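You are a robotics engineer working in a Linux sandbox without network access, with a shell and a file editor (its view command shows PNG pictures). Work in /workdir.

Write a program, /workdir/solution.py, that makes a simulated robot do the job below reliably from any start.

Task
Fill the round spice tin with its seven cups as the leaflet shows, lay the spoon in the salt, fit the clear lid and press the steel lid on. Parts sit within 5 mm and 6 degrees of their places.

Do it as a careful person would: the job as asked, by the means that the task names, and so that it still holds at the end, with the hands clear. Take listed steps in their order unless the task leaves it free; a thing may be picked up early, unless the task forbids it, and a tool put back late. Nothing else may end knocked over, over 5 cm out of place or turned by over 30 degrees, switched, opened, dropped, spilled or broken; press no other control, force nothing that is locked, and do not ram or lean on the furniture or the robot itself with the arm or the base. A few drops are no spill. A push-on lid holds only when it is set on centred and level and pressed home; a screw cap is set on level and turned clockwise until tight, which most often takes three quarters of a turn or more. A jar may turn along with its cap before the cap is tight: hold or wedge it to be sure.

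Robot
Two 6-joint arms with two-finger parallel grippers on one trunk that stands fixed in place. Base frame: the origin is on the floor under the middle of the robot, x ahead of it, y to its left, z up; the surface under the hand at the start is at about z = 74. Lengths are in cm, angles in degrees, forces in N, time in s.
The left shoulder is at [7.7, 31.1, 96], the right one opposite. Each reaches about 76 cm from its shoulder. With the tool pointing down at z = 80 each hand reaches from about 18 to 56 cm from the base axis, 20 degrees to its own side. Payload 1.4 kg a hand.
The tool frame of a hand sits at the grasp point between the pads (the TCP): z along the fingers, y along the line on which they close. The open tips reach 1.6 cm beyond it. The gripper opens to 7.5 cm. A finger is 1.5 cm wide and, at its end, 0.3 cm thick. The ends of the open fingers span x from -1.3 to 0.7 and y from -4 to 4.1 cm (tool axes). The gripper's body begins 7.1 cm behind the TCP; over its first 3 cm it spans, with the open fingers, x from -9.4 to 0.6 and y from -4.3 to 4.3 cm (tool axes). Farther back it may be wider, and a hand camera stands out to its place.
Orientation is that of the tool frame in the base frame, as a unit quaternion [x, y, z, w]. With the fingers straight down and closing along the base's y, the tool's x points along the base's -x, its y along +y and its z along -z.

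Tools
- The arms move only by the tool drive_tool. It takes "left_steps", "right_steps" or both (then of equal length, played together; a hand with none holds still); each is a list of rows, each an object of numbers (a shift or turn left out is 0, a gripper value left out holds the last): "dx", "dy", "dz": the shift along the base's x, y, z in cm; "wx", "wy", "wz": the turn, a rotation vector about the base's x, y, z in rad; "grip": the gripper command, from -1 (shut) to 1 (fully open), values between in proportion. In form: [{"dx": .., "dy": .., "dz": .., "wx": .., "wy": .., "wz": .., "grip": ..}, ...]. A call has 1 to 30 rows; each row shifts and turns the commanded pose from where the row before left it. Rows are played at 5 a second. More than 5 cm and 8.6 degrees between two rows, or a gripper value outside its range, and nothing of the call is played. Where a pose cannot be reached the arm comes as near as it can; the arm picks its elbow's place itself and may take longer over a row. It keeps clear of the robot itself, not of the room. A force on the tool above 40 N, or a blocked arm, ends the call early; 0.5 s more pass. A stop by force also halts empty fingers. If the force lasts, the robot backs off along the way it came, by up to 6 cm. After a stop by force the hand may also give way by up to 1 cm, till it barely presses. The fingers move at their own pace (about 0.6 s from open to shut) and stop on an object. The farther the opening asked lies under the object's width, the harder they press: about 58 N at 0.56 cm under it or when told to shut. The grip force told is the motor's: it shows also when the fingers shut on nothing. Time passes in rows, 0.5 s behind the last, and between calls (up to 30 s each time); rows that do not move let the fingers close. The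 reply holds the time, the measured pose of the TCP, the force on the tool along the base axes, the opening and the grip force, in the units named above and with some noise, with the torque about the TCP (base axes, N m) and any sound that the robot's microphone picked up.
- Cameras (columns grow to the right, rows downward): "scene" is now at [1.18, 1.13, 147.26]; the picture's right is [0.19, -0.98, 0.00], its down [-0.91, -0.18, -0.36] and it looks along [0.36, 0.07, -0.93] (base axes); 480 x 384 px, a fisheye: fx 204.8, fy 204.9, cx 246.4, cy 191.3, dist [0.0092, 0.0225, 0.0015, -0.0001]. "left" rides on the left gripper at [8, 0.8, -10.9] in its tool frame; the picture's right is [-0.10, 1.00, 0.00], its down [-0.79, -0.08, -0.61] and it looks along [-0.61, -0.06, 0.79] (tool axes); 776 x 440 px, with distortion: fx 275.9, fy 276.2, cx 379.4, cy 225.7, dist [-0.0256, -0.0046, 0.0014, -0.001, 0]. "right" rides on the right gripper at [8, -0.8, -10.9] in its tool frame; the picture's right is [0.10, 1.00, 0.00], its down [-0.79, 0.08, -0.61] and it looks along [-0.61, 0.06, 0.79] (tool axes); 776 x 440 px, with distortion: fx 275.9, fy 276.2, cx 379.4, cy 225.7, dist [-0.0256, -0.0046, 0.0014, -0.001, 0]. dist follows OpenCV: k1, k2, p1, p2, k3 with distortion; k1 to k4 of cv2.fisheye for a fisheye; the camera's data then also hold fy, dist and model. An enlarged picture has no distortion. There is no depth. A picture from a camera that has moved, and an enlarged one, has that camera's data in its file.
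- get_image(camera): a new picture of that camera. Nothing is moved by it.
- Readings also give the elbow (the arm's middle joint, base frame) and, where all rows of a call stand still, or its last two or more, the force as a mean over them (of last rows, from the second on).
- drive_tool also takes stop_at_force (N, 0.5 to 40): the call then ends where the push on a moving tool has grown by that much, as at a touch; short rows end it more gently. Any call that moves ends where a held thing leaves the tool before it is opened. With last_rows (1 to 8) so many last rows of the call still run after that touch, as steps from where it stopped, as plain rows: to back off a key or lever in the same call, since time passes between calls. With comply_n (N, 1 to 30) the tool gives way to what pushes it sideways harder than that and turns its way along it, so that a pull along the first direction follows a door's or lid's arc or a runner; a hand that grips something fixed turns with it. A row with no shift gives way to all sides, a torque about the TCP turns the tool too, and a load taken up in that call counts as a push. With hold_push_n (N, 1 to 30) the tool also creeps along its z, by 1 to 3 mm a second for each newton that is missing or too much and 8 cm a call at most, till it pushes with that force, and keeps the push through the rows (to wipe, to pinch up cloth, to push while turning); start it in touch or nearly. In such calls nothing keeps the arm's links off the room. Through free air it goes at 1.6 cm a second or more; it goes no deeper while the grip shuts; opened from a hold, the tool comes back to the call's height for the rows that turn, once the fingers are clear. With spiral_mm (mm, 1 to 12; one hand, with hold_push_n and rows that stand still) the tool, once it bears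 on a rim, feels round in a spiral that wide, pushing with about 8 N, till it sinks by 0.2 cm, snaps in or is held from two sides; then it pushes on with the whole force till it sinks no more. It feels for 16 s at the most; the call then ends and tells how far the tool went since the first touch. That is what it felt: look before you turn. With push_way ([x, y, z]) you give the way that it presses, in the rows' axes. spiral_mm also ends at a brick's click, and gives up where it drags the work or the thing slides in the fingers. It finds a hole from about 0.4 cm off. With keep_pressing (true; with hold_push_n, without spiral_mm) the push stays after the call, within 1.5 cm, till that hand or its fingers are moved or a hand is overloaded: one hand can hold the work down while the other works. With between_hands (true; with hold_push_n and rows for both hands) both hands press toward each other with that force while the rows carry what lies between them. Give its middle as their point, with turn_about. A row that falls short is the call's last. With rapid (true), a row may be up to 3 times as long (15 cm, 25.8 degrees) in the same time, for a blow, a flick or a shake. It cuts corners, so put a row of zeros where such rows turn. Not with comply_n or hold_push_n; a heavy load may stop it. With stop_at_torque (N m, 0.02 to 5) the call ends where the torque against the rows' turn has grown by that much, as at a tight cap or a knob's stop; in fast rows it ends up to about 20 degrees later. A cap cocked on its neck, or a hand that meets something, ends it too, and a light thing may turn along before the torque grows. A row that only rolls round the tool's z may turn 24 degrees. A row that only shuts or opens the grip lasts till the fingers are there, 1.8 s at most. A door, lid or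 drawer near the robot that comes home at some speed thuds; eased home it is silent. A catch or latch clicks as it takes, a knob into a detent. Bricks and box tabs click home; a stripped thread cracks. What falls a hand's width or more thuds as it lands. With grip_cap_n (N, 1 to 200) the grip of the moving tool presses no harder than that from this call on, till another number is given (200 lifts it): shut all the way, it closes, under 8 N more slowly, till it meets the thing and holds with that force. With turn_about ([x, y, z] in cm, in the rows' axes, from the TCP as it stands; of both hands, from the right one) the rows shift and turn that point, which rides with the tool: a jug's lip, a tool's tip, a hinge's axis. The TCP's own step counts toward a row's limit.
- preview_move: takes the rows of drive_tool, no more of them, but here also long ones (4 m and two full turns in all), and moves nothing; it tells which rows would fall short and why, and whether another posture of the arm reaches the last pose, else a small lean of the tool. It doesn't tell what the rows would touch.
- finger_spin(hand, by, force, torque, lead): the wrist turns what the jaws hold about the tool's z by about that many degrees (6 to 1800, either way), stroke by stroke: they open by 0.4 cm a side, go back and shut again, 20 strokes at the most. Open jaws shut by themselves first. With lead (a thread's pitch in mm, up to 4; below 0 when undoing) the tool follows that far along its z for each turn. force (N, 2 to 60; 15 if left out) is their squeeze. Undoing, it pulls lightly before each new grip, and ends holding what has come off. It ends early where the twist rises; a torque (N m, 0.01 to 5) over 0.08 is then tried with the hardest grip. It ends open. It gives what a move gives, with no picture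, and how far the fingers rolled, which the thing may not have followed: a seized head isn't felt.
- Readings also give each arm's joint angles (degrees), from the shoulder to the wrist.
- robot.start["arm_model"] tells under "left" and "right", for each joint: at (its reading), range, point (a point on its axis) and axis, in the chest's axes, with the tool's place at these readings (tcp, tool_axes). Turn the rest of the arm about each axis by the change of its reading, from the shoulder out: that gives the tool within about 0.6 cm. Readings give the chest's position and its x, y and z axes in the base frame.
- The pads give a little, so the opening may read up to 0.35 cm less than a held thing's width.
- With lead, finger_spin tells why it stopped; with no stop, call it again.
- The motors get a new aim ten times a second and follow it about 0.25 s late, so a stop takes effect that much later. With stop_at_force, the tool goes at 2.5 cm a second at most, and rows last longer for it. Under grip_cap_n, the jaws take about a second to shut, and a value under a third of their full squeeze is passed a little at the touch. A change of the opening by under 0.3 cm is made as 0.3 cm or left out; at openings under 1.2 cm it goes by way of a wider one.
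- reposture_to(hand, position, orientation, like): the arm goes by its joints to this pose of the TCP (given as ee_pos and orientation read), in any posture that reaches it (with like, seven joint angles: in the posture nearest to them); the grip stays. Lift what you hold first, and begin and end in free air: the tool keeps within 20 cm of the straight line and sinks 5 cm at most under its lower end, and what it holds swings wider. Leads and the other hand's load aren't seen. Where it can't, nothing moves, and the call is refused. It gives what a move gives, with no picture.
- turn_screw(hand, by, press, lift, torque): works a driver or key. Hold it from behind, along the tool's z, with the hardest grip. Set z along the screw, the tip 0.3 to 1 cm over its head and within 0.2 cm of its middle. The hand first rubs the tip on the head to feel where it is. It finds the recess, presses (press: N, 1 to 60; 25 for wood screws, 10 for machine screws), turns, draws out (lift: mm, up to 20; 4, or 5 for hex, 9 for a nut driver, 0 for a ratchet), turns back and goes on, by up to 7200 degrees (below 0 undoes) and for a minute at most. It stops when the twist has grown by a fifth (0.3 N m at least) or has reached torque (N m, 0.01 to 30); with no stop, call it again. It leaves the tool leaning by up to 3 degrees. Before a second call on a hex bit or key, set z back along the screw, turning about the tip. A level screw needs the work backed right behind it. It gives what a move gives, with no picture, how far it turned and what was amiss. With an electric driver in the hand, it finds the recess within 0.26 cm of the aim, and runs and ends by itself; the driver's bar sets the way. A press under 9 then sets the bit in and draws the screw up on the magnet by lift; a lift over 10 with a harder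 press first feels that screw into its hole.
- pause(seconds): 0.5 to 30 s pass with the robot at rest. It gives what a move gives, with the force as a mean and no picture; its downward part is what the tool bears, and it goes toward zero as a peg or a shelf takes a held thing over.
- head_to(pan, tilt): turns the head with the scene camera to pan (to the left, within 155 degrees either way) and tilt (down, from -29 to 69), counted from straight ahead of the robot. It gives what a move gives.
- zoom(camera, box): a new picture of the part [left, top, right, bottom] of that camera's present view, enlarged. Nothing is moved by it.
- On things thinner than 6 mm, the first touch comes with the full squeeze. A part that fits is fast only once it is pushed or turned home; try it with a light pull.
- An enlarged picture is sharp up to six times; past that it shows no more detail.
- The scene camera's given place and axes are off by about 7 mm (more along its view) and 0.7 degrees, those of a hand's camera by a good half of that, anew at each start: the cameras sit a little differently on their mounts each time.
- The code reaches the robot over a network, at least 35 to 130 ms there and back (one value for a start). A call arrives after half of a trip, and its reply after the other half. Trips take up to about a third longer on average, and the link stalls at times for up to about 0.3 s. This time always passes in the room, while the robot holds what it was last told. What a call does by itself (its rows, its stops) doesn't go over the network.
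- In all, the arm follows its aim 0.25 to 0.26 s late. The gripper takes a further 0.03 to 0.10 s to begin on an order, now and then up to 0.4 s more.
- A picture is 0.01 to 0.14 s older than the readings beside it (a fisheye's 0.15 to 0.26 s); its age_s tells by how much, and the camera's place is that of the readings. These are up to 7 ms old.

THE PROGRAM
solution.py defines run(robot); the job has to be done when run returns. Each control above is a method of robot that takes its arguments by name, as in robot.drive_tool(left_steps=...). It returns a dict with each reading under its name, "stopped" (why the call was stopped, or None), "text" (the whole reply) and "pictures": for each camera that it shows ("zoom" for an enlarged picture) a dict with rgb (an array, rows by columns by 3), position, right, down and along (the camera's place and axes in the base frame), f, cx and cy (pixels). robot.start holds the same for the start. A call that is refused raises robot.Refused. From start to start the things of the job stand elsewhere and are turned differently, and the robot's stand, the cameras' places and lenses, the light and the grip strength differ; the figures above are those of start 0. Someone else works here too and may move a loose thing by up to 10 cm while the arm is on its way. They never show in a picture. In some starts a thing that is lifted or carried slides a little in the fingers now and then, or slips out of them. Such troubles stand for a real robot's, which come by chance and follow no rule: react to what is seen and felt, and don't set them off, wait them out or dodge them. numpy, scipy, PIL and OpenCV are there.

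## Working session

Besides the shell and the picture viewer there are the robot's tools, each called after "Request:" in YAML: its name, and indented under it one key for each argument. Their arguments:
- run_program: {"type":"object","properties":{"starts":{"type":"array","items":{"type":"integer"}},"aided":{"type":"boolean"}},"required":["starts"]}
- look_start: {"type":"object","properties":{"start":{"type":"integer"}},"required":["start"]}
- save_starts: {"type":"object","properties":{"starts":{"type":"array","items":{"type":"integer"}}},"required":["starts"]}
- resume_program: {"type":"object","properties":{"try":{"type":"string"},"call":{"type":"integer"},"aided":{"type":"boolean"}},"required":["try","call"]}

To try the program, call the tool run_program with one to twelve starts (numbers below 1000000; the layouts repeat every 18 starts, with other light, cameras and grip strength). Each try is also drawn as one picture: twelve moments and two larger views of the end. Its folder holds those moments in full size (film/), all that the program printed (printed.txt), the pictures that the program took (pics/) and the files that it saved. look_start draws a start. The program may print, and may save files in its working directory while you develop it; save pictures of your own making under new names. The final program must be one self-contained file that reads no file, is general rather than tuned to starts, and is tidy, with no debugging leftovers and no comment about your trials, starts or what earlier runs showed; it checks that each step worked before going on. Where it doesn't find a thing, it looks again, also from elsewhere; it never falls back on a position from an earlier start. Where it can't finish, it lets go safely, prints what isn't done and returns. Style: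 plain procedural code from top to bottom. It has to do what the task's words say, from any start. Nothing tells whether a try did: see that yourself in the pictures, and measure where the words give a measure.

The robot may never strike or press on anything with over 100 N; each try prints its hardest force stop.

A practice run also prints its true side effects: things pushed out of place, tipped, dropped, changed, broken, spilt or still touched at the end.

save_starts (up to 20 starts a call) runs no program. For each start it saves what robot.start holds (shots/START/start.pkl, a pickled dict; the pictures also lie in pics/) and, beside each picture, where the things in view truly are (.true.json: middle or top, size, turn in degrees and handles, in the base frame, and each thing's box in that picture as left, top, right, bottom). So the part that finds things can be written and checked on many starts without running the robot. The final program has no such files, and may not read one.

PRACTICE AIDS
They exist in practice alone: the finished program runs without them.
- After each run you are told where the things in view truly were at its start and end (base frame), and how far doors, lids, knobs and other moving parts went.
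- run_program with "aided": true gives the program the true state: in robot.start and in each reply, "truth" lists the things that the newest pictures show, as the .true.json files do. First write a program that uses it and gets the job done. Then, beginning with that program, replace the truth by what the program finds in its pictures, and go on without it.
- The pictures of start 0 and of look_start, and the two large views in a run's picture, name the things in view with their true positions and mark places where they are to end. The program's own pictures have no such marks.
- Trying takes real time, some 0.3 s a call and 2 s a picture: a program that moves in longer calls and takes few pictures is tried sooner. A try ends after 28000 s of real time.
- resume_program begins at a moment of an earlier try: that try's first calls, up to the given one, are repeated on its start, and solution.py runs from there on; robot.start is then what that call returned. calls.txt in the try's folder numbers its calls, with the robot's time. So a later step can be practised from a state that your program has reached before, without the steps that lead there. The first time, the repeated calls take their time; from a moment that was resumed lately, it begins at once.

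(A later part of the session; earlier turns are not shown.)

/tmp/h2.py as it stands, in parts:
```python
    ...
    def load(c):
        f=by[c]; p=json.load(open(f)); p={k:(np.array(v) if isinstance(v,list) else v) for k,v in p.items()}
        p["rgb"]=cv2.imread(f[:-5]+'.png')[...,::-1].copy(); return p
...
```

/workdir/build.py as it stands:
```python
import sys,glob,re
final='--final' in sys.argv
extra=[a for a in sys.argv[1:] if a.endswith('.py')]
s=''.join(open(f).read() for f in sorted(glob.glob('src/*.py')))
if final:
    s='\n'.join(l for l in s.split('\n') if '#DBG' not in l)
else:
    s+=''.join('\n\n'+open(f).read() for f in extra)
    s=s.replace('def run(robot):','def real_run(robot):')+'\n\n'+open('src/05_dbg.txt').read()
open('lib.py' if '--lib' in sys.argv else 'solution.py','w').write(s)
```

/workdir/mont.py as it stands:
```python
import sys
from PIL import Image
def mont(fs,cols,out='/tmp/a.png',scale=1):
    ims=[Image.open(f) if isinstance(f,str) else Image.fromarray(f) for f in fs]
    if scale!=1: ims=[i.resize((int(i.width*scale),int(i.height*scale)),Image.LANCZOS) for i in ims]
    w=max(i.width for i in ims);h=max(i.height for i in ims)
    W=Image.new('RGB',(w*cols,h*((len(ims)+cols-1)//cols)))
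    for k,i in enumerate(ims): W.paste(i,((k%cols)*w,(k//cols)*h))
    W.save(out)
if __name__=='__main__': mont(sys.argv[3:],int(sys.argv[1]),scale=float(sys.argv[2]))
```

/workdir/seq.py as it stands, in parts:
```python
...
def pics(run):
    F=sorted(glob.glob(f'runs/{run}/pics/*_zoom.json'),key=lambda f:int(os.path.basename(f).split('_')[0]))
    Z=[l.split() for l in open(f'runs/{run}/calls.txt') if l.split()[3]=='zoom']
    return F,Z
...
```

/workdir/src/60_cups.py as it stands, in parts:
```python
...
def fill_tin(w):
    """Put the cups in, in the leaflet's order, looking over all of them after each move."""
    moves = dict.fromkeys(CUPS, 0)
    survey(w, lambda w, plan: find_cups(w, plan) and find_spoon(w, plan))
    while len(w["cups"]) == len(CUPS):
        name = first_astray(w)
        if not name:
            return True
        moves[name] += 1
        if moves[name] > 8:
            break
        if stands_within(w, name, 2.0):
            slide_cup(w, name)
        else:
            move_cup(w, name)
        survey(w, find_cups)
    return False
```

```bash
cd /workdir; for d in runs/*_start*; do s=${d##*start}; if [ -f $d/log.txt ] && [ $((s%18)) -eq 4 ]; then echo $d; grep "==== salt\|STOPPED" $d/log.txt | cut -c1-150 | head -12; fi; done | tail -70
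```

```text
runs/013_start4
runs/016_start4
runs/018_start22
  20.3 v1   ==== salt cup right pitch 20 yaw 0 w 5.4 [-0.21  0.    0.75] room 0.60 [24.38 22.48 78.4 ] 71 -> [43.33 -6.65 78.6 ] 30 TIN
  73.9 v5   ==== salt cup right pitch 20 yaw 0 w 5.4 [-0.56  0.    0.75] room 0.60 [24.38 22.48 78.4 ] 71 -> [43.31 -6.64 78.6 ] 30 TIN
 113.9 v9   ==== salt cup right pitch 20 yaw 0 w 5.4 [-0.21  0.    0.75] room 0.60 [24.38 22.5  78.4 ] 71 -> [43.35 -6.65 78.6 ] 30 TIN
 153.9 v13  ==== salt cup right pitch 20 yaw 0 w 5.4 [0.14 0.   0.75] room 0.60 [24.37 22.47 78.4 ] 71 -> [43.31 -6.63 78.6 ] 30 TIN
 193.7 v17  ==== salt cup right pitch 20 yaw 0 w 5.4 [-0.21  0.    0.75] room 0.60 [24.37 22.47 78.4 ] 71 -> [43.3  -6.65 78.6 ] 30 TIN
 234.2 v20  ==== salt cup right pitch 20 yaw 0 w 5.4 [-0.56  0.    0.75] room 0.60 [24.37 22.47 78.4 ] 71 -> [43.3  -6.63 78.6 ] 30 TIN
runs/019_start22
runs/025_start40
  10.6 v1   ==== salt cup right pitch 50 yaw 0 w 5.4 [-0.94  0.    1.02] room 0.48 [24.41 21.97 78.4 ] 144 -> [43.25 -7.03 78.6 ] 30 TIN
 116.5 v16  ==== salt cup right pitch 15 yaw 0 w 5.4 [0.22 0.   0.73] room 0.60 [43.67 -6.97 78.3 ] 30 -> [43.25 -7.02 78.6 ] 30 TIN
runs/034_start76
  21.5 v1   ==== salt cup right pitch 45 yaw 0 w 5.4 [-0.89  0.    0.96] room 0.56 [24.51 21.69 78.4 ] 143 -> [43.34 -7.42 78.6 ] 30 TIN
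 342.7 v51  STOPPED stopped in row 8 (left hand): the held thing left the tool; the commanded pose is now the measured one [5.6, -2.4, 0.4]
runs/046_start90040
  15.7 v1   ==== salt cup right pitch 50 yaw 0 w 5.4 [-0.24  0.    1.02] room 0.60 [25.15 22.91 78.4 ] 139 -> [43.94 -6.1  78.6 ] 30 TIN
runs/060_start90076
  21.1 v1   ==== salt cup right pitch 50 yaw 0 w 5.4 [-0.94  0.    1.02] room 0.60 [24.32 23.04 78.4 ] 139 -> [43.22 -5.87 78.6 ] 30 TIN
 585.2 v97  STOPPED stopped in row 1 (left hand): the held thing left the tool; the commanded pose is now the measured one [2.3, -4.5, -1.2]
 940.3 v155 STOPPED stopped in row 14 (right hand): the held thing left the tool; the commanded pose is now the measured one [-0.9, -1.0, -0.8]
runs/065_start90094
  15.5 v1   ==== salt cup right pitch 50 yaw 0 w 5.4 [-0.59  0.    1.02] room 0.60 [24.23 21.3  78.4 ] 143 -> [43.34 -7.51 78.6 ] 30 TIN
  70.2 v8   STOPPED stopped in row 2 (right hand): the held thing left the tool; the commanded pose is now the measured one [0.0, 1.2, 1.3] [25.37 22.
  90.2 v9   ==== salt cup right pitch 50 yaw 0 w 5.4 [-0.94  0.    1.02] room 0.58 [23.71 22.38 78.4 ] 139 -> [43.34 -7.51 78.6 ] 30 TIN
 166.4 v24  ==== salt cup right pitch 15 yaw 0 w 4.0 [-0.02  0.    0.92] room 0.60 [43.5  -7.78 78.3 ] 30 -> [43.38 -7.51 78.3 ] 30 TIN
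runs/070_start90112
  20.1 v1   ==== salt cup right pitch 30 yaw 0 w 5.4 [-0.35  0.    0.82] room 0.60 [25.76 21.64 78.4 ] 154 -> [44.69 -7.15 78.6 ] 30 TIN
  59.8 v7   STOPPED the arm would meet the robot itself [1.6, 3.6, 1.8] [24.78 23.12 81.93] , approached as far as the arm can: row 1 (row 1: the arm 
  78.7 v8   ==== salt cup right pitch 45 yaw 0 w 5.4 [-0.19  0.    0.96] room 0.60 [25.78 21.66 78.4 ] 140 -> [44.75 -7.17 78.6 ] 30 TIN
 107.1 v11  ==== salt cup left pitch 20 yaw 0 w 5.4 [-0.56  0.    0.75] room 0.45 [25.79 21.66 78.4 ] -89 -> [44.75 -7.17 78.6 ] -45 TIN
 125.0 v13  STOPPED the arm would meet the robot itself [-0.5, -0.6, 2.7] [23.07 23.78 83.84] , approached as far as the arm can: row 1 (row 1: the ar
 139.0 v14  ==== salt cup left pitch 40 yaw 0 w 5.4 [-0.83  0.    0.91] room 0.41 [25.79 21.66 78.4 ] -104 -> [44.75 -7.17 78.6 ] -45 TIN
 160.9 v19  STOPPED the arm would meet the robot itself [-0.3, 0.7, 1.1] [24.53 23.21 81.33] , approached as far as the arm can: row 2 (row 2: the arm
 176.2 v20  ==== salt cup right pitch 15 yaw 0 w 5.4 [0.22 0.   0.73] room 0.25 [25.69 21.59 78.4 ] 86 -> [44.58 -7.08 78.6 ] 30 TIN
 198.1 v23  STOPPED the arm would meet the robot itself [1.9, 9.3, 2.1] [23.68 23.54 84.85] , approached as far as the arm can: row 1 (row 1: the arm 
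 215.5 v24  ==== salt cup left pitch 0 yaw 0 w 5.4 [0.45 0.   0.7 ] room 0.60 [25.76 21.66 78.4 ] -64 -> [28.26 -5.73 78.  ] 10 STOP
 289.4 v32  ==== salt cup right pitch 15 yaw 0 w 5.4 [0.22 0.   0.73] room 0.60 [29.06 -5.63 78.  ] 120 -> [44.49 -7.05 78.6 ] 30 TIN
1201.0 v190 ==== salt cup right pitch 15 yaw 0 w 4.0 [-0.02  0.    0.92] room 0.60 [44.78 -7.39 78.3 ] 90 -> [44.61 -7.15 78.3 ] 90 TIN
runs/071_start90112
runs/072_start90112
```

```bash
cd /workdir; cp old/src_v17/40_plan.py src/40_plan.py; sed -i 's/if moves\[name\] > 8:/if moves[name] > 12:/' src/60_cups.py; diff -r src old/src_v17; python3 build.py --lib; python3 build.py --final; cp solution.py old/final_v6.py; cp -r src old/src_v18; awk 'length>120' solution.py; grep -n -i "dbg\|truth\|trial\|pickle\|open(\|start [0-9]\|WW" solution.py; python3 -c "import solution"; wc -l solution.py
```

```text
diff -r src/60_cups.py old/src_v17/60_cups.py
95c95
<         if moves[name] > 12:
---
>         if moves[name] > 8:
1723 solution.py
```

Request:
run_program:
  starts: [90122,90123,90124,90125,90126,90127,90128,90129,90130,90131,90132,90133]

```text
start 90122: the program ran to its end; ended at 1211 s after 995 calls; force stops 0; side effects: none; picture: runs/073_start90122/film.png
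truly, at the start (base frame, cm): round spice tin middle [48.5, -12.0, 77.4], turned -90.0 degrees; salt cup middle [45.0, 7.5, 76.8], turned -90.0 degrees; turmeric cup middle [44.0, 14.9, 76.8], turned -15.0 degrees; chilli cup middle [64.4, 12.3, 76.0], turned 76.0 degrees; fennel cup middle [54.0, 7.5, 76.8], turned -90.0 degrees; mustard cup middle [38.4, 31.3, 76.7], turned 94.0 degrees; coriander cup middle [48.0, 27.4, 76.8], turned -22.0 degrees; cumin cup middle [61.2, 26.1, 76.4], turned -12.0 degrees; little spice spoon middle [34.7, 0.2, 74.4], turned -91.0 degrees; clear inner lid middle [38.6, -61.5, 75.5], turned -74.0 degrees; spice tin lid middle [36.8, -36.4, 76.1], turned 37.0 degrees; square beech board middle [45.0, 16.5, 74.4], turned -90.0 degrees
truly, at the end (base frame, cm): round spice tin middle [48.5, -12.0, 77.4], turned -90.0 degrees; salt cup middle [48.7, -12.1, 76.3], turned -120.0 degrees; turmeric cup middle [54.3, -12.0, 76.3], turned -78.0 degrees; fennel cup middle [45.8, -7.0, 76.3], turned -21.0 degrees; mustard cup middle [42.8, -11.9, 76.3], turned -9.0 degrees; little spice spoon middle [48.7, -12.2, 76.9], turned -90.0 degrees; spice tin lid middle [48.5, -12.0, 81.4], turned 72.0 degrees; grey drying mat middle [46.9, -44.1, 74.2], turned -90.0 degrees
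Done.

start 90123: the program ran to its end; ended at 1434 s after 1070 calls; force stops 0; side effects: none; picture: runs/073_start90123/film.png
truly, at the start (base frame, cm): round spice tin middle [50.5, -8.3, 77.4], turned -94.0 degrees; salt cup middle [46.1, 10.5, 76.8], turned 111.0 degrees; turmeric cup middle [44.2, 24.3, 76.8], turned -60.0 degrees; chilli cup middle [59.0, 30.5, 76.8], turned -90.0 degrees; fennel cup middle [59.0, 12.5, 76.8], turned -90.0 degrees; mustard cup middle [38.3, 33.8, 76.8], turned 51.0 degrees; coriander cup middle [50.6, 34.2, 76.8], turned 77.0 degrees; cumin cup middle [67.2, 21.3, 76.0], turned 179.0 degrees; little spice spoon middle [35.6, 11.6, 74.8], turned -64.0 degrees; clear inner lid middle [50.3, -55.6, 75.5], turned -148.0 degrees; spice tin lid middle [56.3, -30.9, 76.1], turned 88.0 degrees; grey drying mat middle [51.2, -39.2, 74.2], turned -92.0 degrees; square beech board middle [50.0, 21.5, 74.4], turned -90.0 degrees
truly, at the end (base frame, cm): round spice tin middle [50.5, -8.3, 77.4], turned -94.0 degrees; salt cup middle [50.4, -8.2, 76.3], turned 92.0 degrees; turmeric cup middle [56.3, -8.2, 76.3], turned -79.0 degrees; chilli cup middle [53.5, -3.2, 76.3], turned -102.0 degrees; mustard cup middle [44.7, -8.3, 76.3], turned 29.0 degrees; coriander cup middle [47.6, -13.1, 76.3], turned 111.0 degrees; little spice spoon middle [50.4, -8.1, 76.9], turned -90.0 degrees; clear inner lid middle [50.5, -8.4, 79.3], turned -85.0 degrees; spice tin lid middle [50.5, -8.3, 81.4], turned 113.0 degrees
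Done.

start 90124: the program ran to its end; ended at 991 s after 798 calls; force stops 0; side effects: none; picture: runs/073_start90124/film.png
truly, at the start (base frame, cm): round spice tin middle [43.5, -2.0, 77.4], turned -90.0 degrees; salt cup middle [40.0, 17.5, 76.8], turned -90.0 degrees; turmeric cup middle [31.0, 26.5, 76.8], turned -90.0 degrees; chilli cup middle [58.2, 33.4, 76.0], turned -98.0 degrees; fennel cup middle [49.0, 17.5, 76.8], turned -90.0 degrees; mustard cup middle [52.0, 42.1, 76.5], turned 122.0 degrees; coriander cup middle [41.5, 25.6, 76.8], turned 87.0 degrees; cumin cup middle [56.7, 24.4, 76.0], turned -158.0 degrees; little spice spoon middle [34.1, 14.2, 75.2], turned 76.0 degrees; clear inner lid middle [34.2, -47.6, 75.5], turned 66.0 degrees; spice tin lid middle [44.5, -24.3, 76.1], turned 88.0 degrees; square beech board middle [40.0, 26.5, 74.4], turned -90.0 degrees; grey drying mat middle [39.4, -32.6, 74.2], turned -92.0 degrees
truly, at the end (base frame, cm): round spice tin middle [43.5, -2.0, 77.4], turned -90.0 degrees; salt cup middle [43.5, -2.0, 76.3], turned -106.0 degrees; turmeric cup middle [49.2, -2.0, 76.3], turned -165.0 degrees; chilli cup middle [46.5, 2.9, 76.3], turned -55.0 degrees; fennel cup middle [40.5, 2.9, 76.3], turned -135.0 degrees; mustard cup middle [37.8, -2.0, 76.3], turned 110.0 degrees; coriander cup middle [40.8, -6.9, 76.3], turned 154.0 degrees; cumin cup middle [46.4, -7.0, 76.3], turned 135.0 degrees; little spice spoon middle [43.5, -2.0, 76.9], turned -90.0 degrees; clear inner lid middle [43.6, -1.9, 79.3], turned 138.0 degrees; spice tin lid middle [43.5, -2.0, 81.4], turned 118.0 degrees; grey drying mat middle [39.4, -32.6, 74.2], turned -92.0 degrees; square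 beech board middle [40.0, 26.5, 74.4], turned -90.0 degrees
Done.

start 90125: the program ran to its end; ended at 1275 s after 995 calls; force stops 0; side effects: none; picture: runs/073_start90125/film.png
truly, at the start (base frame, cm): round spice tin middle [48.5, -17.0, 77.4], turned -90.0 degrees; salt cup middle [45.1, 5.3, 76.8], turned -92.0 degrees; turmeric cup middle [36.0, 19.9, 76.8], turned -125.0 degrees; chilli cup middle [62.3, 12.6, 76.0], turned -126.0 degrees; fennel cup middle [54.1, 5.1, 76.8], turned -92.0 degrees; mustard cup middle [38.8, 28.2, 76.8], turned -53.0 degrees; coriander cup middle [46.2, 15.5, 76.8], turned -70.0 degrees; cumin cup middle [54.3, 14.1, 76.8], turned -92.0 degrees; little spice spoon middle [31.3, 2.4, 75.2], turned -124.0 degrees; clear inner lid middle [43.5, -64.2, 75.5], turned 134.0 degrees; spice tin lid middle [46.0, -37.8, 76.1], turned 175.0 degrees; grey drying mat middle [47.7, -46.8, 74.2], turned -88.0 degrees; square beech board middle [45.3, 14.3, 74.4], turned -92.0 degrees
truly, at the end (base frame, cm): round spice tin middle [48.5, -17.0, 77.4], turned -90.0 degrees; salt cup middle [48.5, -17.0, 76.3], turned -117.0 degrees; turmeric cup middle [54.3, -17.1, 76.3], turned 172.0 degrees; fennel cup middle [45.7, -12.0, 76.3], turned -29.0 degrees; mustard cup middle [42.8, -17.0, 76.3], turned -158.0 degrees; coriander cup middle [45.7, -21.9, 76.3], turned -89.0 degrees; cumin cup middle [51.5, -22.1, 76.3], turned 60.0 degrees; little spice spoon middle [48.5, -17.0, 76.9], turned -90.0 degrees; spice tin lid middle [48.5, -17.0, 81.4], turned -161.0 degrees; grey drying mat middle [47.7, -46.8, 74.2], turned -88.0 degrees
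A move was cut short: stopped in row 3 (right hand): the held thing left the tool; the commanded pose is now the measured one
A move was cut short: stopped in row 2 (left hand): the held thing left the tool; the commanded pose is now the measured one
Done.

start 90126: the program ran to its end; ended at 1191 s after 945 calls; force stops 0; side effects: none; picture: runs/073_start90126/film.png
truly, at the start (base frame, cm): round spice tin middle [43.5, -12.0, 77.4], turned -90.0 degrees; salt cup middle [27.2, 22.9, 76.8], turned -97.0 degrees; turmeric cup middle [37.8, 16.3, 76.8], turned 177.0 degrees; chilli cup middle [59.4, 26.2, 76.0], turned -12.0 degrees; fennel cup middle [49.0, 7.5, 76.8], turned -90.0 degrees; mustard cup middle [27.6, 31.8, 76.5], turned 11.0 degrees; coriander cup middle [49.8, 27.8, 76.8], turned -106.0 degrees; cumin cup middle [51.0, 17.7, 76.8], turned 158.0 degrees; little spice spoon middle [27.7, 3.9, 75.2], turned 149.0 degrees; clear inner lid middle [34.7, -56.6, 75.5], turned 24.0 degrees; spice tin lid middle [46.3, -33.1, 76.1], turned 89.0 degrees; square beech board middle [40.0, 16.5, 74.4], turned -90.0 degrees; grey drying mat middle [41.5, -41.5, 74.2], turned -91.0 degrees; spice tin leaflet middle [72.5, -15.3, 87.3], turned -88.0 degrees
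truly, at the end (base frame, cm): round spice tin middle [43.5, -12.0, 77.4], turned -90.0 degrees; salt cup middle [43.7, -12.1, 76.3], turned -52.0 degrees; turmeric cup middle [49.3, -12.0, 76.3], turned 106.0 degrees; chilli cup middle [46.4, -7.1, 76.3], turned -39.0 degrees; fennel cup middle [40.6, -7.0, 76.3], turned -14.0 degrees; mustard cup middle [37.9, -12.0, 76.3], turned -53.0 degrees; cumin cup middle [46.6, -17.0, 76.3], turned 24.0 degrees; little spice spoon middle [43.7, -12.2, 76.9], turned -90.0 degrees; clear inner lid middle [43.6, -12.0, 79.3], turned 0.0 degrees; spice tin lid middle [43.5, -12.0, 81.4], turned 24.0 degrees; grey drying mat middle [41.5, -41.5, 74.2], turned -91.0 degrees
Done.

start 90127: the program ran to its end; ended at 1308 s after 961 calls; force stops 0; side effects: none; picture: runs/073_start90127/film.png
truly, at the start (base frame, cm): round spice tin middle [49.1, -12.8, 77.4], turned -84.0 degrees; salt cup middle [34.3, 18.3, 76.5], turned -48.0 degrees; turmeric cup middle [47.7, 31.9, 76.5], turned 2.0 degrees; chilli cup middle [66.3, 16.6, 76.4], turned -93.0 degrees; fennel cup middle [59.0, 7.5, 76.8], turned -90.0 degrees; mustard cup middle [57.6, 28.3, 76.8], turned -30.0 degrees; coriander cup middle [50.7, 19.7, 76.8], turned 88.0 degrees; cumin cup middle [59.0, 16.5, 76.8], turned -90.0 degrees; little spice spoon middle [40.2, 5.7, 75.2], turned -105.0 degrees; clear inner lid middle [47.0, -58.9, 75.5], turned -140.0 degrees; spice tin lid middle [53.8, -33.9, 76.1], turned -179.0 degrees; grey drying mat middle [52.9, -44.2, 74.2], turned -92.0 degrees
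truly, at the end (base frame, cm): round spice tin middle [49.1, -12.8, 77.4], turned -84.0 degrees; salt cup middle [49.2, -13.0, 76.3], turned -89.0 degrees; fennel cup middle [46.4, -7.7, 76.3], turned -166.0 degrees; coriander cup middle [46.1, -17.7, 76.3], turned 140.0 degrees; little spice spoon middle [49.3, -12.8, 76.9], turned -91.0 degrees; spice tin lid middle [49.1, -12.8, 81.4], turned -163.0 degrees
Done.

start 90128: the program ran to its end; ended at 1221 s after 937 calls; force stops 0; side effects: none; picture: runs/073_start90128/film.png
truly, at the start (base frame, cm): round spice tin middle [53.5, -2.0, 77.4], turned -90.0 degrees; salt cup middle [50.0, 17.5, 76.8], turned -90.0 degrees; turmeric cup middle [41.0, 26.5, 76.8], turned -90.0 degrees; chilli cup middle [59.0, 35.5, 76.8], turned -90.0 degrees; fennel cup middle [59.0, 17.5, 76.8], turned -90.0 degrees; mustard cup middle [52.9, 43.3, 76.0], turned -12.0 degrees; coriander cup middle [41.3, 40.3, 76.8], turned -9.0 degrees; cumin cup middle [63.4, 27.3, 76.8], turned -18.0 degrees; little spice spoon middle [39.7, 12.4, 75.0], turned 157.0 degrees; clear inner lid middle [39.8, -49.3, 75.5], turned 8.0 degrees; spice tin lid middle [54.7, -24.9, 76.1], turned 91.0 degrees; square beech board middle [50.0, 26.5, 74.4], turned -90.0 degrees; grey drying mat middle [50.1, -33.4, 74.2], turned -89.0 degrees
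truly, at the end (base frame, cm): round spice tin middle [53.5, -2.0, 77.4], turned -90.0 degrees; salt cup middle [53.5, -2.2, 76.3], turned -112.0 degrees; turmeric cup middle [59.3, -2.1, 76.3], turned -147.0 degrees; chilli cup middle [56.4, 3.1, 76.3], turned -139.0 degrees; fennel cup middle [50.7, 3.0, 76.3], turned -134.0 degrees; mustard cup middle [47.8, -1.9, 76.3], turned -29.0 degrees; coriander cup middle [50.8, -6.8, 76.3], turned -54.0 degrees; cumin cup middle [56.5, -6.8, 76.3], turned -75.0 degrees; little spice spoon middle [53.5, -2.1, 76.9], turned -92.0 degrees; clear inner lid middle [53.6, -2.0, 79.3], turned 94.0 degrees; spice tin lid middle [53.5, -2.0, 81.4], turned 115.0 degrees
Done.

start 90129: the program ran to its end; ended at 944 s after 775 calls; force stops 0; side effects: none; picture: runs/073_start90129/film.png
truly, at the start (base frame, cm): round spice tin middle [43.5, -2.0, 77.4], turned -90.0 degrees; salt cup middle [40.0, 17.5, 76.8], turned -90.0 degrees; turmeric cup middle [29.5, 27.7, 76.8], turned 2.0 degrees; chilli cup middle [58.4, 36.9, 76.0], turned -141.0 degrees; fennel cup middle [49.0, 17.5, 76.8], turned -90.0 degrees; mustard cup middle [37.0, 41.7, 76.5], turned 172.0 degrees; coriander cup middle [27.6, 42.9, 76.4], turned -69.0 degrees; cumin cup middle [58.4, 24.2, 76.0], turned 138.0 degrees; little spice spoon middle [34.4, 17.5, 75.2], turned -90.0 degrees; clear inner lid middle [37.0, -45.9, 75.5], turned 67.0 degrees; spice tin lid middle [42.9, -24.3, 76.1], turned 86.0 degrees; square beech board middle [40.0, 26.5, 74.4], turned -90.0 degrees; grey drying mat middle [37.6, -32.5, 74.2], turned -94.0 degrees
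truly, at the end (base frame, cm): round spice tin middle [43.5, -2.0, 77.4], turned -90.0 degrees; salt cup middle [43.6, -2.1, 76.3], turned -109.0 degrees; turmeric cup middle [49.3, -2.0, 76.3], turned -78.0 degrees; chilli cup middle [46.4, 2.9, 76.3], turned -96.0 degrees; fennel cup middle [40.7, 2.9, 76.3], turned -135.0 degrees; mustard cup middle [37.9, -1.9, 76.3], turned 151.0 degrees; coriander cup middle [40.7, -6.9, 76.3], turned -45.0 degrees; cumin cup middle [46.4, -7.0, 76.3], turned 68.0 degrees; little spice spoon middle [43.5, -2.2, 76.9], turned -90.0 degrees; clear inner lid middle [43.5, -2.0, 79.3], turned 128.0 degrees; spice tin lid middle [43.5, -2.0, 81.4], turned 97.0 degrees; grey drying mat middle [37.6, -32.5, 74.2], turned -94.0 degrees; square beech board middle [40.0, 26.5, 74.4], turned -90.0 degrees
Done.

start 90130: the program ran to its end; ended at 1082 s after 917 calls; force stops 0; side effects: none; picture: runs/073_start90130/film.png
truly, at the start (base frame, cm): round spice tin middle [43.5, -7.0, 77.4], turned -90.0 degrees; salt cup middle [25.2, 21.7, 76.6], turned 74.0 degrees; turmeric cup middle [49.9, 37.2, 76.5], turned -21.0 degrees; chilli cup middle [56.2, 28.6, 76.4], turned -114.0 degrees; fennel cup middle [49.0, 12.5, 76.8], turned -90.0 degrees; mustard cup middle [30.2, 32.1, 76.8], turned -147.0 degrees; coriander cup middle [38.8, 21.2, 76.8], turned 44.0 degrees; cumin cup middle [57.4, 14.9, 76.0], turned -79.0 degrees; little spice spoon middle [30.2, 6.4, 75.0], turned -117.0 degrees; clear inner lid middle [30.8, -51.6, 75.5], turned 17.0 degrees; spice tin lid middle [44.8, -28.9, 76.1], turned 94.0 degrees; square beech board middle [40.0, 21.5, 74.4], turned -90.0 degrees; grey drying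 mat middle [40.7, -37.8, 74.2], turned -86.0 degrees
truly, at the end (base frame, cm): round spice tin middle [43.5, -7.0, 77.4], turned -90.0 degrees; salt cup middle [43.7, -7.1, 76.3], turned -38.0 degrees; turmeric cup middle [49.5, -7.1, 76.3], turned -50.0 degrees; chilli cup middle [46.5, -2.2, 76.3], turned -83.0 degrees; fennel cup middle [40.8, -2.1, 76.3], turned -130.0 degrees; mustard cup middle [37.8, -7.0, 76.3], turned 175.0 degrees; coriander cup middle [40.7, -11.9, 76.3], turned 0.0 degrees; cumin cup middle [46.6, -11.9, 76.3], turned -142.0 degrees; little spice spoon middle [43.8, -7.1, 76.9], turned -90.0 degrees; spice tin lid middle [43.5, -7.0, 81.4], turned 124.0 degrees; grey drying mat middle [40.7, -37.8, 74.2], turned -86.0 degrees
Done.

start 90131: the program ran to its end; ended at 1382 s after 1021 calls; force stops 0; side effects: none; picture: runs/073_start90131/film.png
truly, at the start (base frame, cm): round spice tin middle [51.3, -13.3, 77.4], turned -85.0 degrees; salt cup middle [39.3, 0.8, 76.5], turned 168.0 degrees; turmeric cup middle [38.3, 19.4, 76.8], turned 0.0 degrees; chilli cup middle [65.1, 26.8, 76.6], turned -36.0 degrees; fennel cup middle [59.0, 7.5, 76.8], turned -90.0 degrees; mustard cup middle [39.8, 29.1, 76.8], turned 52.0 degrees; coriander cup middle [49.7, 20.9, 76.8], turned 39.0 degrees; cumin cup middle [66.2, 16.0, 76.4], turned 127.0 degrees; little spice spoon middle [50.5, 9.7, 75.2], turned -30.0 degrees; clear inner lid middle [52.4, -57.7, 75.5], turned -178.0 degrees; spice tin lid middle [57.1, -37.8, 76.1], turned 81.0 degrees; grey drying mat middle [51.0, -45.4, 74.2], turned -99.0 degrees; square beech board middle [50.0, 16.5, 74.4], turned -90.0 degrees
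truly, at the end (base frame, cm): round spice tin middle [51.4, -13.2, 77.4], turned -85.0 degrees; salt cup middle [51.5, -13.1, 76.3], turned 143.0 degrees; turmeric cup middle [57.2, -13.2, 76.3], turned -69.0 degrees; chilli cup middle [54.3, -8.2, 76.3], turned -63.0 degrees; fennel cup middle [48.6, -8.2, 76.3], turned -38.0 degrees; mustard cup middle [45.7, -13.3, 76.3], turned -8.0 degrees; coriander cup middle [48.5, -18.3, 76.3], turned 55.0 degrees; little spice spoon middle [51.5, -13.3, 76.9], turned -89.0 degrees; clear inner lid middle [51.3, -13.4, 79.3], turned -87.0 degrees; spice tin lid middle [51.4, -13.2, 81.4], turned 111.0 degrees; grey drying mat middle [51.0, -45.4, 74.2], turned -99.0 degrees
Done.

start 90132: the program ran to its end; ended at 1328 s after 985 calls; force stops 0; side effects: none; picture: runs/073_start90132/film.png
truly, at the start (base frame, cm): round spice tin middle [51.7, -24.2, 77.4], turned -88.0 degrees; salt cup middle [50.0, -2.5, 76.8], turned -90.0 degrees; turmeric cup middle [41.0, 6.5, 76.8], turned -90.0 degrees; chilli cup middle [68.3, 16.8, 76.0], turned -66.0 degrees; fennel cup middle [59.0, -2.5, 76.8], turned -90.0 degrees; mustard cup middle [58.5, 4.7, 76.8], turned -100.0 degrees; coriander cup middle [51.9, 12.9, 76.8], turned -103.0 degrees; cumin cup middle [68.9, 7.4, 76.0], turned 161.0 degrees; little spice spoon middle [44.4, -8.1, 74.7], turned -1.0 degrees; clear inner lid middle [50.5, -69.1, 75.5], turned 147.0 degrees; spice tin lid middle [56.0, -46.8, 76.1], turned 178.0 degrees; grey drying mat middle [52.6, -58.9, 74.2], turned -94.0 degrees
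truly, at the end (base frame, cm): round spice tin middle [51.7, -24.2, 77.4], turned -88.0 degrees; salt cup middle [51.8, -24.0, 76.3], turned -111.0 degrees; turmeric cup middle [57.7, -24.1, 76.3], turned -145.0 degrees; fennel cup middle [48.8, -19.1, 76.3], turned -20.0 degrees; mustard cup middle [45.9, -24.4, 76.3], turned -143.0 degrees; coriander cup middle [49.0, -29.2, 76.3], turned -141.0 degrees; little spice spoon middle [51.9, -24.0, 76.9], turned -90.0 degrees; spice tin lid middle [51.7, -24.2, 81.4], turned -152.0 degrees
Done.

start 90133: the program ran to its end; ended at 1255 s after 1065 calls; force stops 0; side effects: none; picture: runs/073_start90133/film.png
truly, at the start (base frame, cm): round spice tin middle [50.5, -23.7, 77.4], turned -90.0 degrees; salt cup middle [49.9, -0.6, 76.8], turned -90.0 degrees; turmeric cup middle [38.6, 10.6, 76.8], turned -172.0 degrees; chilli cup middle [70.3, 12.7, 76.0], turned -151.0 degrees; fennel cup middle [63.2, 1.5, 76.8], turned -180.0 degrees; mustard cup middle [38.2, 21.0, 76.8], turned -169.0 degrees; coriander cup middle [50.4, 12.9, 76.8], turned -56.0 degrees; cumin cup middle [58.9, 8.4, 76.8], turned -90.0 degrees; little spice spoon middle [43.1, -4.7, 75.2], turned -128.0 degrees; clear inner lid middle [41.9, -71.8, 75.5], turned 173.0 degrees; spice tin lid middle [53.1, -49.2, 76.1], turned 21.0 degrees; square beech board middle [49.9, 8.4, 74.4], turned -90.0 degrees
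truly, at the end (base frame, cm): round spice tin middle [50.6, -23.7, 77.4], turned -90.0 degrees; salt cup middle [50.7, -23.7, 76.3], turned -116.0 degrees; turmeric cup middle [56.3, -23.6, 76.3], turned 123.0 degrees; fennel cup middle [47.8, -18.7, 76.3], turned 79.0 degrees; mustard cup middle [44.9, -23.6, 76.3], turned 104.0 degrees; coriander cup middle [47.7, -28.7, 76.3], turned -95.0 degrees; cumin cup middle [53.5, -28.7, 76.3], turned 121.0 degrees; little spice spoon middle [50.7, -23.8, 76.9], turned -90.0 degrees; spice tin lid middle [50.6, -23.7, 81.4], turned 55.0 degrees; grey drying mat middle [52.5, -56.7, 74.2], turned -92.0 degrees
A move was cut short: stopped in row 5 (right hand): the held thing left the tool; the commanded pose is now the measured one
A move was cut short: stopped in row 3 (right hand): the held thing left the tool; the commanded pose is now the measured one
Done.
```

View /workdir/runs/073_start90127/film.png

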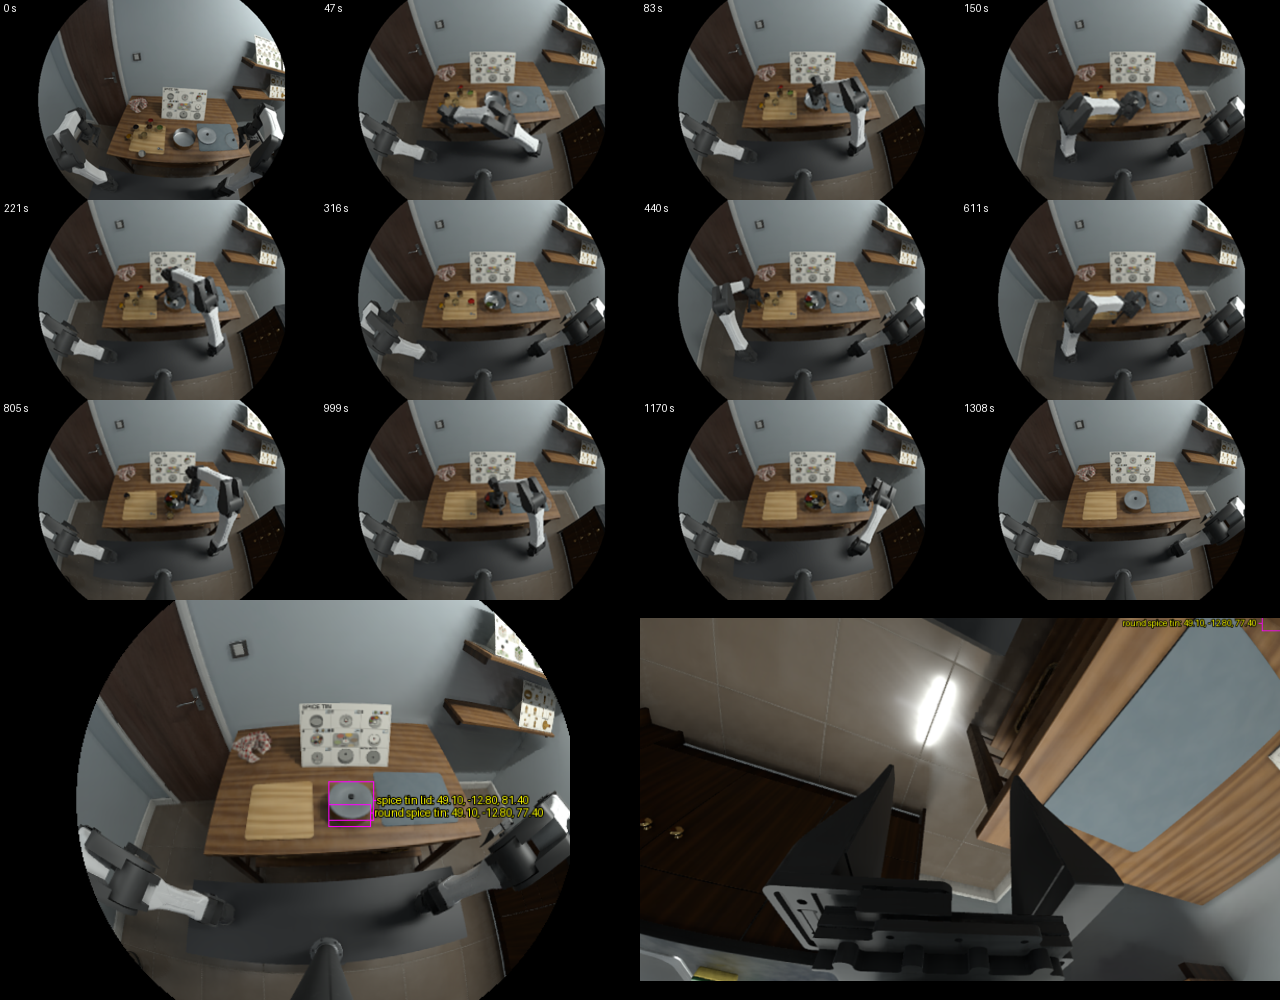

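```bash
cd /workdir; cat pm.py seq.py; ls runs/073_start90127/pics | tail -50 | tr '\n' ' '; tail -70 runs/073_start90127/calls.txt | tr '\n' ';'
```

```text
import sys,cv2,numpy as np
from mont import mont
run,cols=sys.argv[1],int(sys.argv[2]); W=1560//cols; ims=[]
for n in sys.argv[3:]:
    im=cv2.imread(f'runs/{run}/pics/{int(n):03d}_zoom.png')[...,::-1]; im=(255*(im/255.)**0.7).astype(np.uint8)
    k=min(W/im.shape[1],W*.7/im.shape[0]); im=cv2.resize(im,None,fx=k,fy=k,interpolation=cv2.INTER_AREA)
    cv2.putText(im,n,(4,16),0,0.6,(255,255,0),2); ims.append(im)
mont(ims,cols)
import sys,json,glob,os,re
def pics(run):
    F=sorted(glob.glob(f'runs/{run}/pics/*_zoom.json'),key=lambda f:int(os.path.basename(f).split('_')[0]))
    Z=[l.split() for l in open(f'runs/{run}/calls.txt') if l.split()[3]=='zoom']
    return F,Z
if __name__=='__main__':
    run,t0,t1=sys.argv[1],float(sys.argv[2]),float(sys.argv[3])
    F,Z=pics(run); print(len(F),len(Z))
    for f,z in zip(F,Z):
        p=json.load(open(f))['position']
        if t0<=float(z[1])<=t1 and p[2]<140: print(z[0],z[1],os.path.basename(f)[:-5],p)
917_zoom.json 917_zoom.png 927_zoom.json 927_zoom.png 929_zoom.json 929_zoom.png 930_zoom.json 930_zoom.png 933_zoom.json 933_zoom.png 934_zoom.json 934_zoom.png 938_zoom.json 938_zoom.png 945_zoom.json 945_zoom.png 956_zoom.json 956_zoom.png 957_zoom.json 957_zoom.png 958_zoom.json 958_zoom.png 959_zoom.json 959_zoom.png 960_zoom.json 960_zoom.png 961_zoom.json 961_zoom.png 962_zoom.json 962_zoom.png 963_zoom.json 963_zoom.png 964_zoom.json 964_zoom.png 967_zoom.json 967_zoom.png 973_zoom.json 973_zoom.png 976_zoom.json 976_zoom.png 987_zoom.json 987_zoom.png 989_zoom.json 989_zoom.png 991_zoom.json 991_zoom.png 996_zoom.json 996_zoom.png 999_zoom.json 999_zoom.png 892 1206.4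 s drive_tool;893 1207.5 s drive_tool;894 1208.5 s drive_tool;895 1209.8 s drive_tool;896 1210.8 s drive_tool;897 1211.9 s drive_tool;898 1218.5 s drive_tool;899 1220.4 s drive_tool;900 1222.4 s drive_tool;901 1222.6 s zoom;902 1222.8 s zoom;903 1223.0 s zoom;904 1223.1 s zoom;905 1223.3 s zoom;906 1223.4 s zoom;907 1223.6 s zoom;908 1223.8 s zoom;909 1223.9 s zoom;910 1231.8 s drive_tool;911 1231.9 s zoom;912 1234.9 s drive_tool;913 1236.0 s drive_tool;914 1237.3 s drive_tool;915 1238.5 s drive_tool;916 1239.7 s drive_tool;917 1239.9 s zoom;918 1241.3 s drive_tool;919 1242.3 s drive_tool;920 1242.5 s zoom;921 1243.6 s drive_tool;922 1244.7 s drive_tool;923 1245.7 s drive_tool;924 1248.2 s drive_tool;925 1249.2 s drive_tool;926 1250.2 s drive_tool;927 1251.3 s drive_tool;928 1252.5 s drive_tool;929 1253.8 s drive_tool;930 1255.0 s drive_tool;931 1255.2 s zoom;932 1258.9 s drive_tool;933 1259.1 s zoom;934 1260.3 s drive_tool;935 1260.4 s zoom;936 1263.1 s drive_tool;937 1264.4 s drive_tool;938 1265.6 s drive_tool;939 1266.8 s drive_tool;940 1267.0 s zoom;941 1268.9 s drive_tool;942 1270.0 s drive_tool;943 1270.1 s zoom;944 1272.0 s drive_tool;945 1273.0 s drive_tool;946 1274.1 s drive_tool;947 1275.1 s drive_tool;948 1276.1 s drive_tool;949 1276.3 s zoom;950 1280.6 s drive_tool;951 1284.0 s drive_tool;952 1290.3 s drive_tool;953 1292.5 s drive_tool;954 1293.6 s drive_tool;955 1294.8 s drive_tool;956 1296.0 s drive_tool;957 1297.3 s drive_tool;958 1304.0 s drive_tool;959 1305.8 s drive_tool;960 1307.7 s drive_tool;961 1307.8 s zoom;
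```

```bash
cd /workdir; cat runs/073_start90127/pics/957_zoom.json | head -c 600; echo; cat > chk.py <<'E'
import sys,json,glob,os,cv2,numpy as np
from seq import pics
from mont import mont
ims=[]
for d in sorted(glob.glob(f'runs/{sys.argv[1]}_start*')):
    F,Z=pics(os.path.basename(d)); J=[json.load(open(f)) for f in F]
    head=[j['position'][2]>140 for j in J]
    k=max(i for i in range(len(F)-8) if all(head[i:i+8]))
    T=np.array(json.loads(sys.argv[2])[d.split('start')[1][-3:]]+[79.5])
    best=None
    for f,j in zip(F[k:k+8],J[k:k+8]):
        im=cv2.imread(f[:-5]+'.png')[...,::-1]
        v=np.array([j['right'],j['down'],j['along']])@(T-j['position'])
        u=np.array([j['cx'],j['cy']])+j['f']*v[:2]/v[2]
        m=min(*u,im.shape[1]-u[0],im.shape[0]-u[1])
        if best is None or m>best[0]: best=(m,im,u,j['f']/v[2])
    m,im,u,s=best
    ims.append([d,F[k:k+8],J[k:k+8],T])
out=[]
for d,F,J,T in ims:
    x,y=np.mgrid[12:-12:-0.0625,12:-12:-0.0625]; P=T+np.stack([x,y,0*x],-1); o=np.zeros(x.shape+(3,),np.uint8); best=np.full(x.shape,-1e9)
    for f,j in zip(F,J):
        im=cv2.imread(f[:-5]+'.png')[...,::-1]
        v=(P-j['position'])@np.array([j['right'],j['down'],j['along']]).T
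        u=np.float32(np.array([j['cx'],j['cy']])+j['f']*v[...,:2]/v[...,2:])
        ins=np.minimum(u,np.array(im.shape[1::-1])-u).min(-1)
        r=cv2.remap(np.ascontiguousarray(im),u[...,0],u[...,1],cv2.INTER_LINEAR); o[ins>best]=r[ins>best]; best=np.maximum(best,ins)
    o=(255*(o/255.)**0.65).astype(np.uint8); cv2.putText(o,d[-5:],(4,18),0,0.6,(255,255,0),2); out.append(o)
mont(out,4)
E
python3 chk.py 073 '{"122":[48.5,-12],"123":[50.5,-8.3],"124":[43.5,-2],"125":[48.5,-17],"126":[43.5,-12],"127":[49.1,-12.8],"128":[53.5,-2],"129":[43.5,-2],"130":[43.5,-7],"131":[51.4,-13.2],"132":[51.7,-24.2],"133":[50.6,-23.7]}'
```

```text
{"position": [2.96, -0.38, 148.77], "right": [-0.0513, -0.9987, 0.0], "down": [-0.8271, 0.0425, -0.5604], "along": [0.5597, -0.0288, -0.8282], "f": 616.7, "cx": -344.2, "cy": 67.3, "age_s": 0.183}
```

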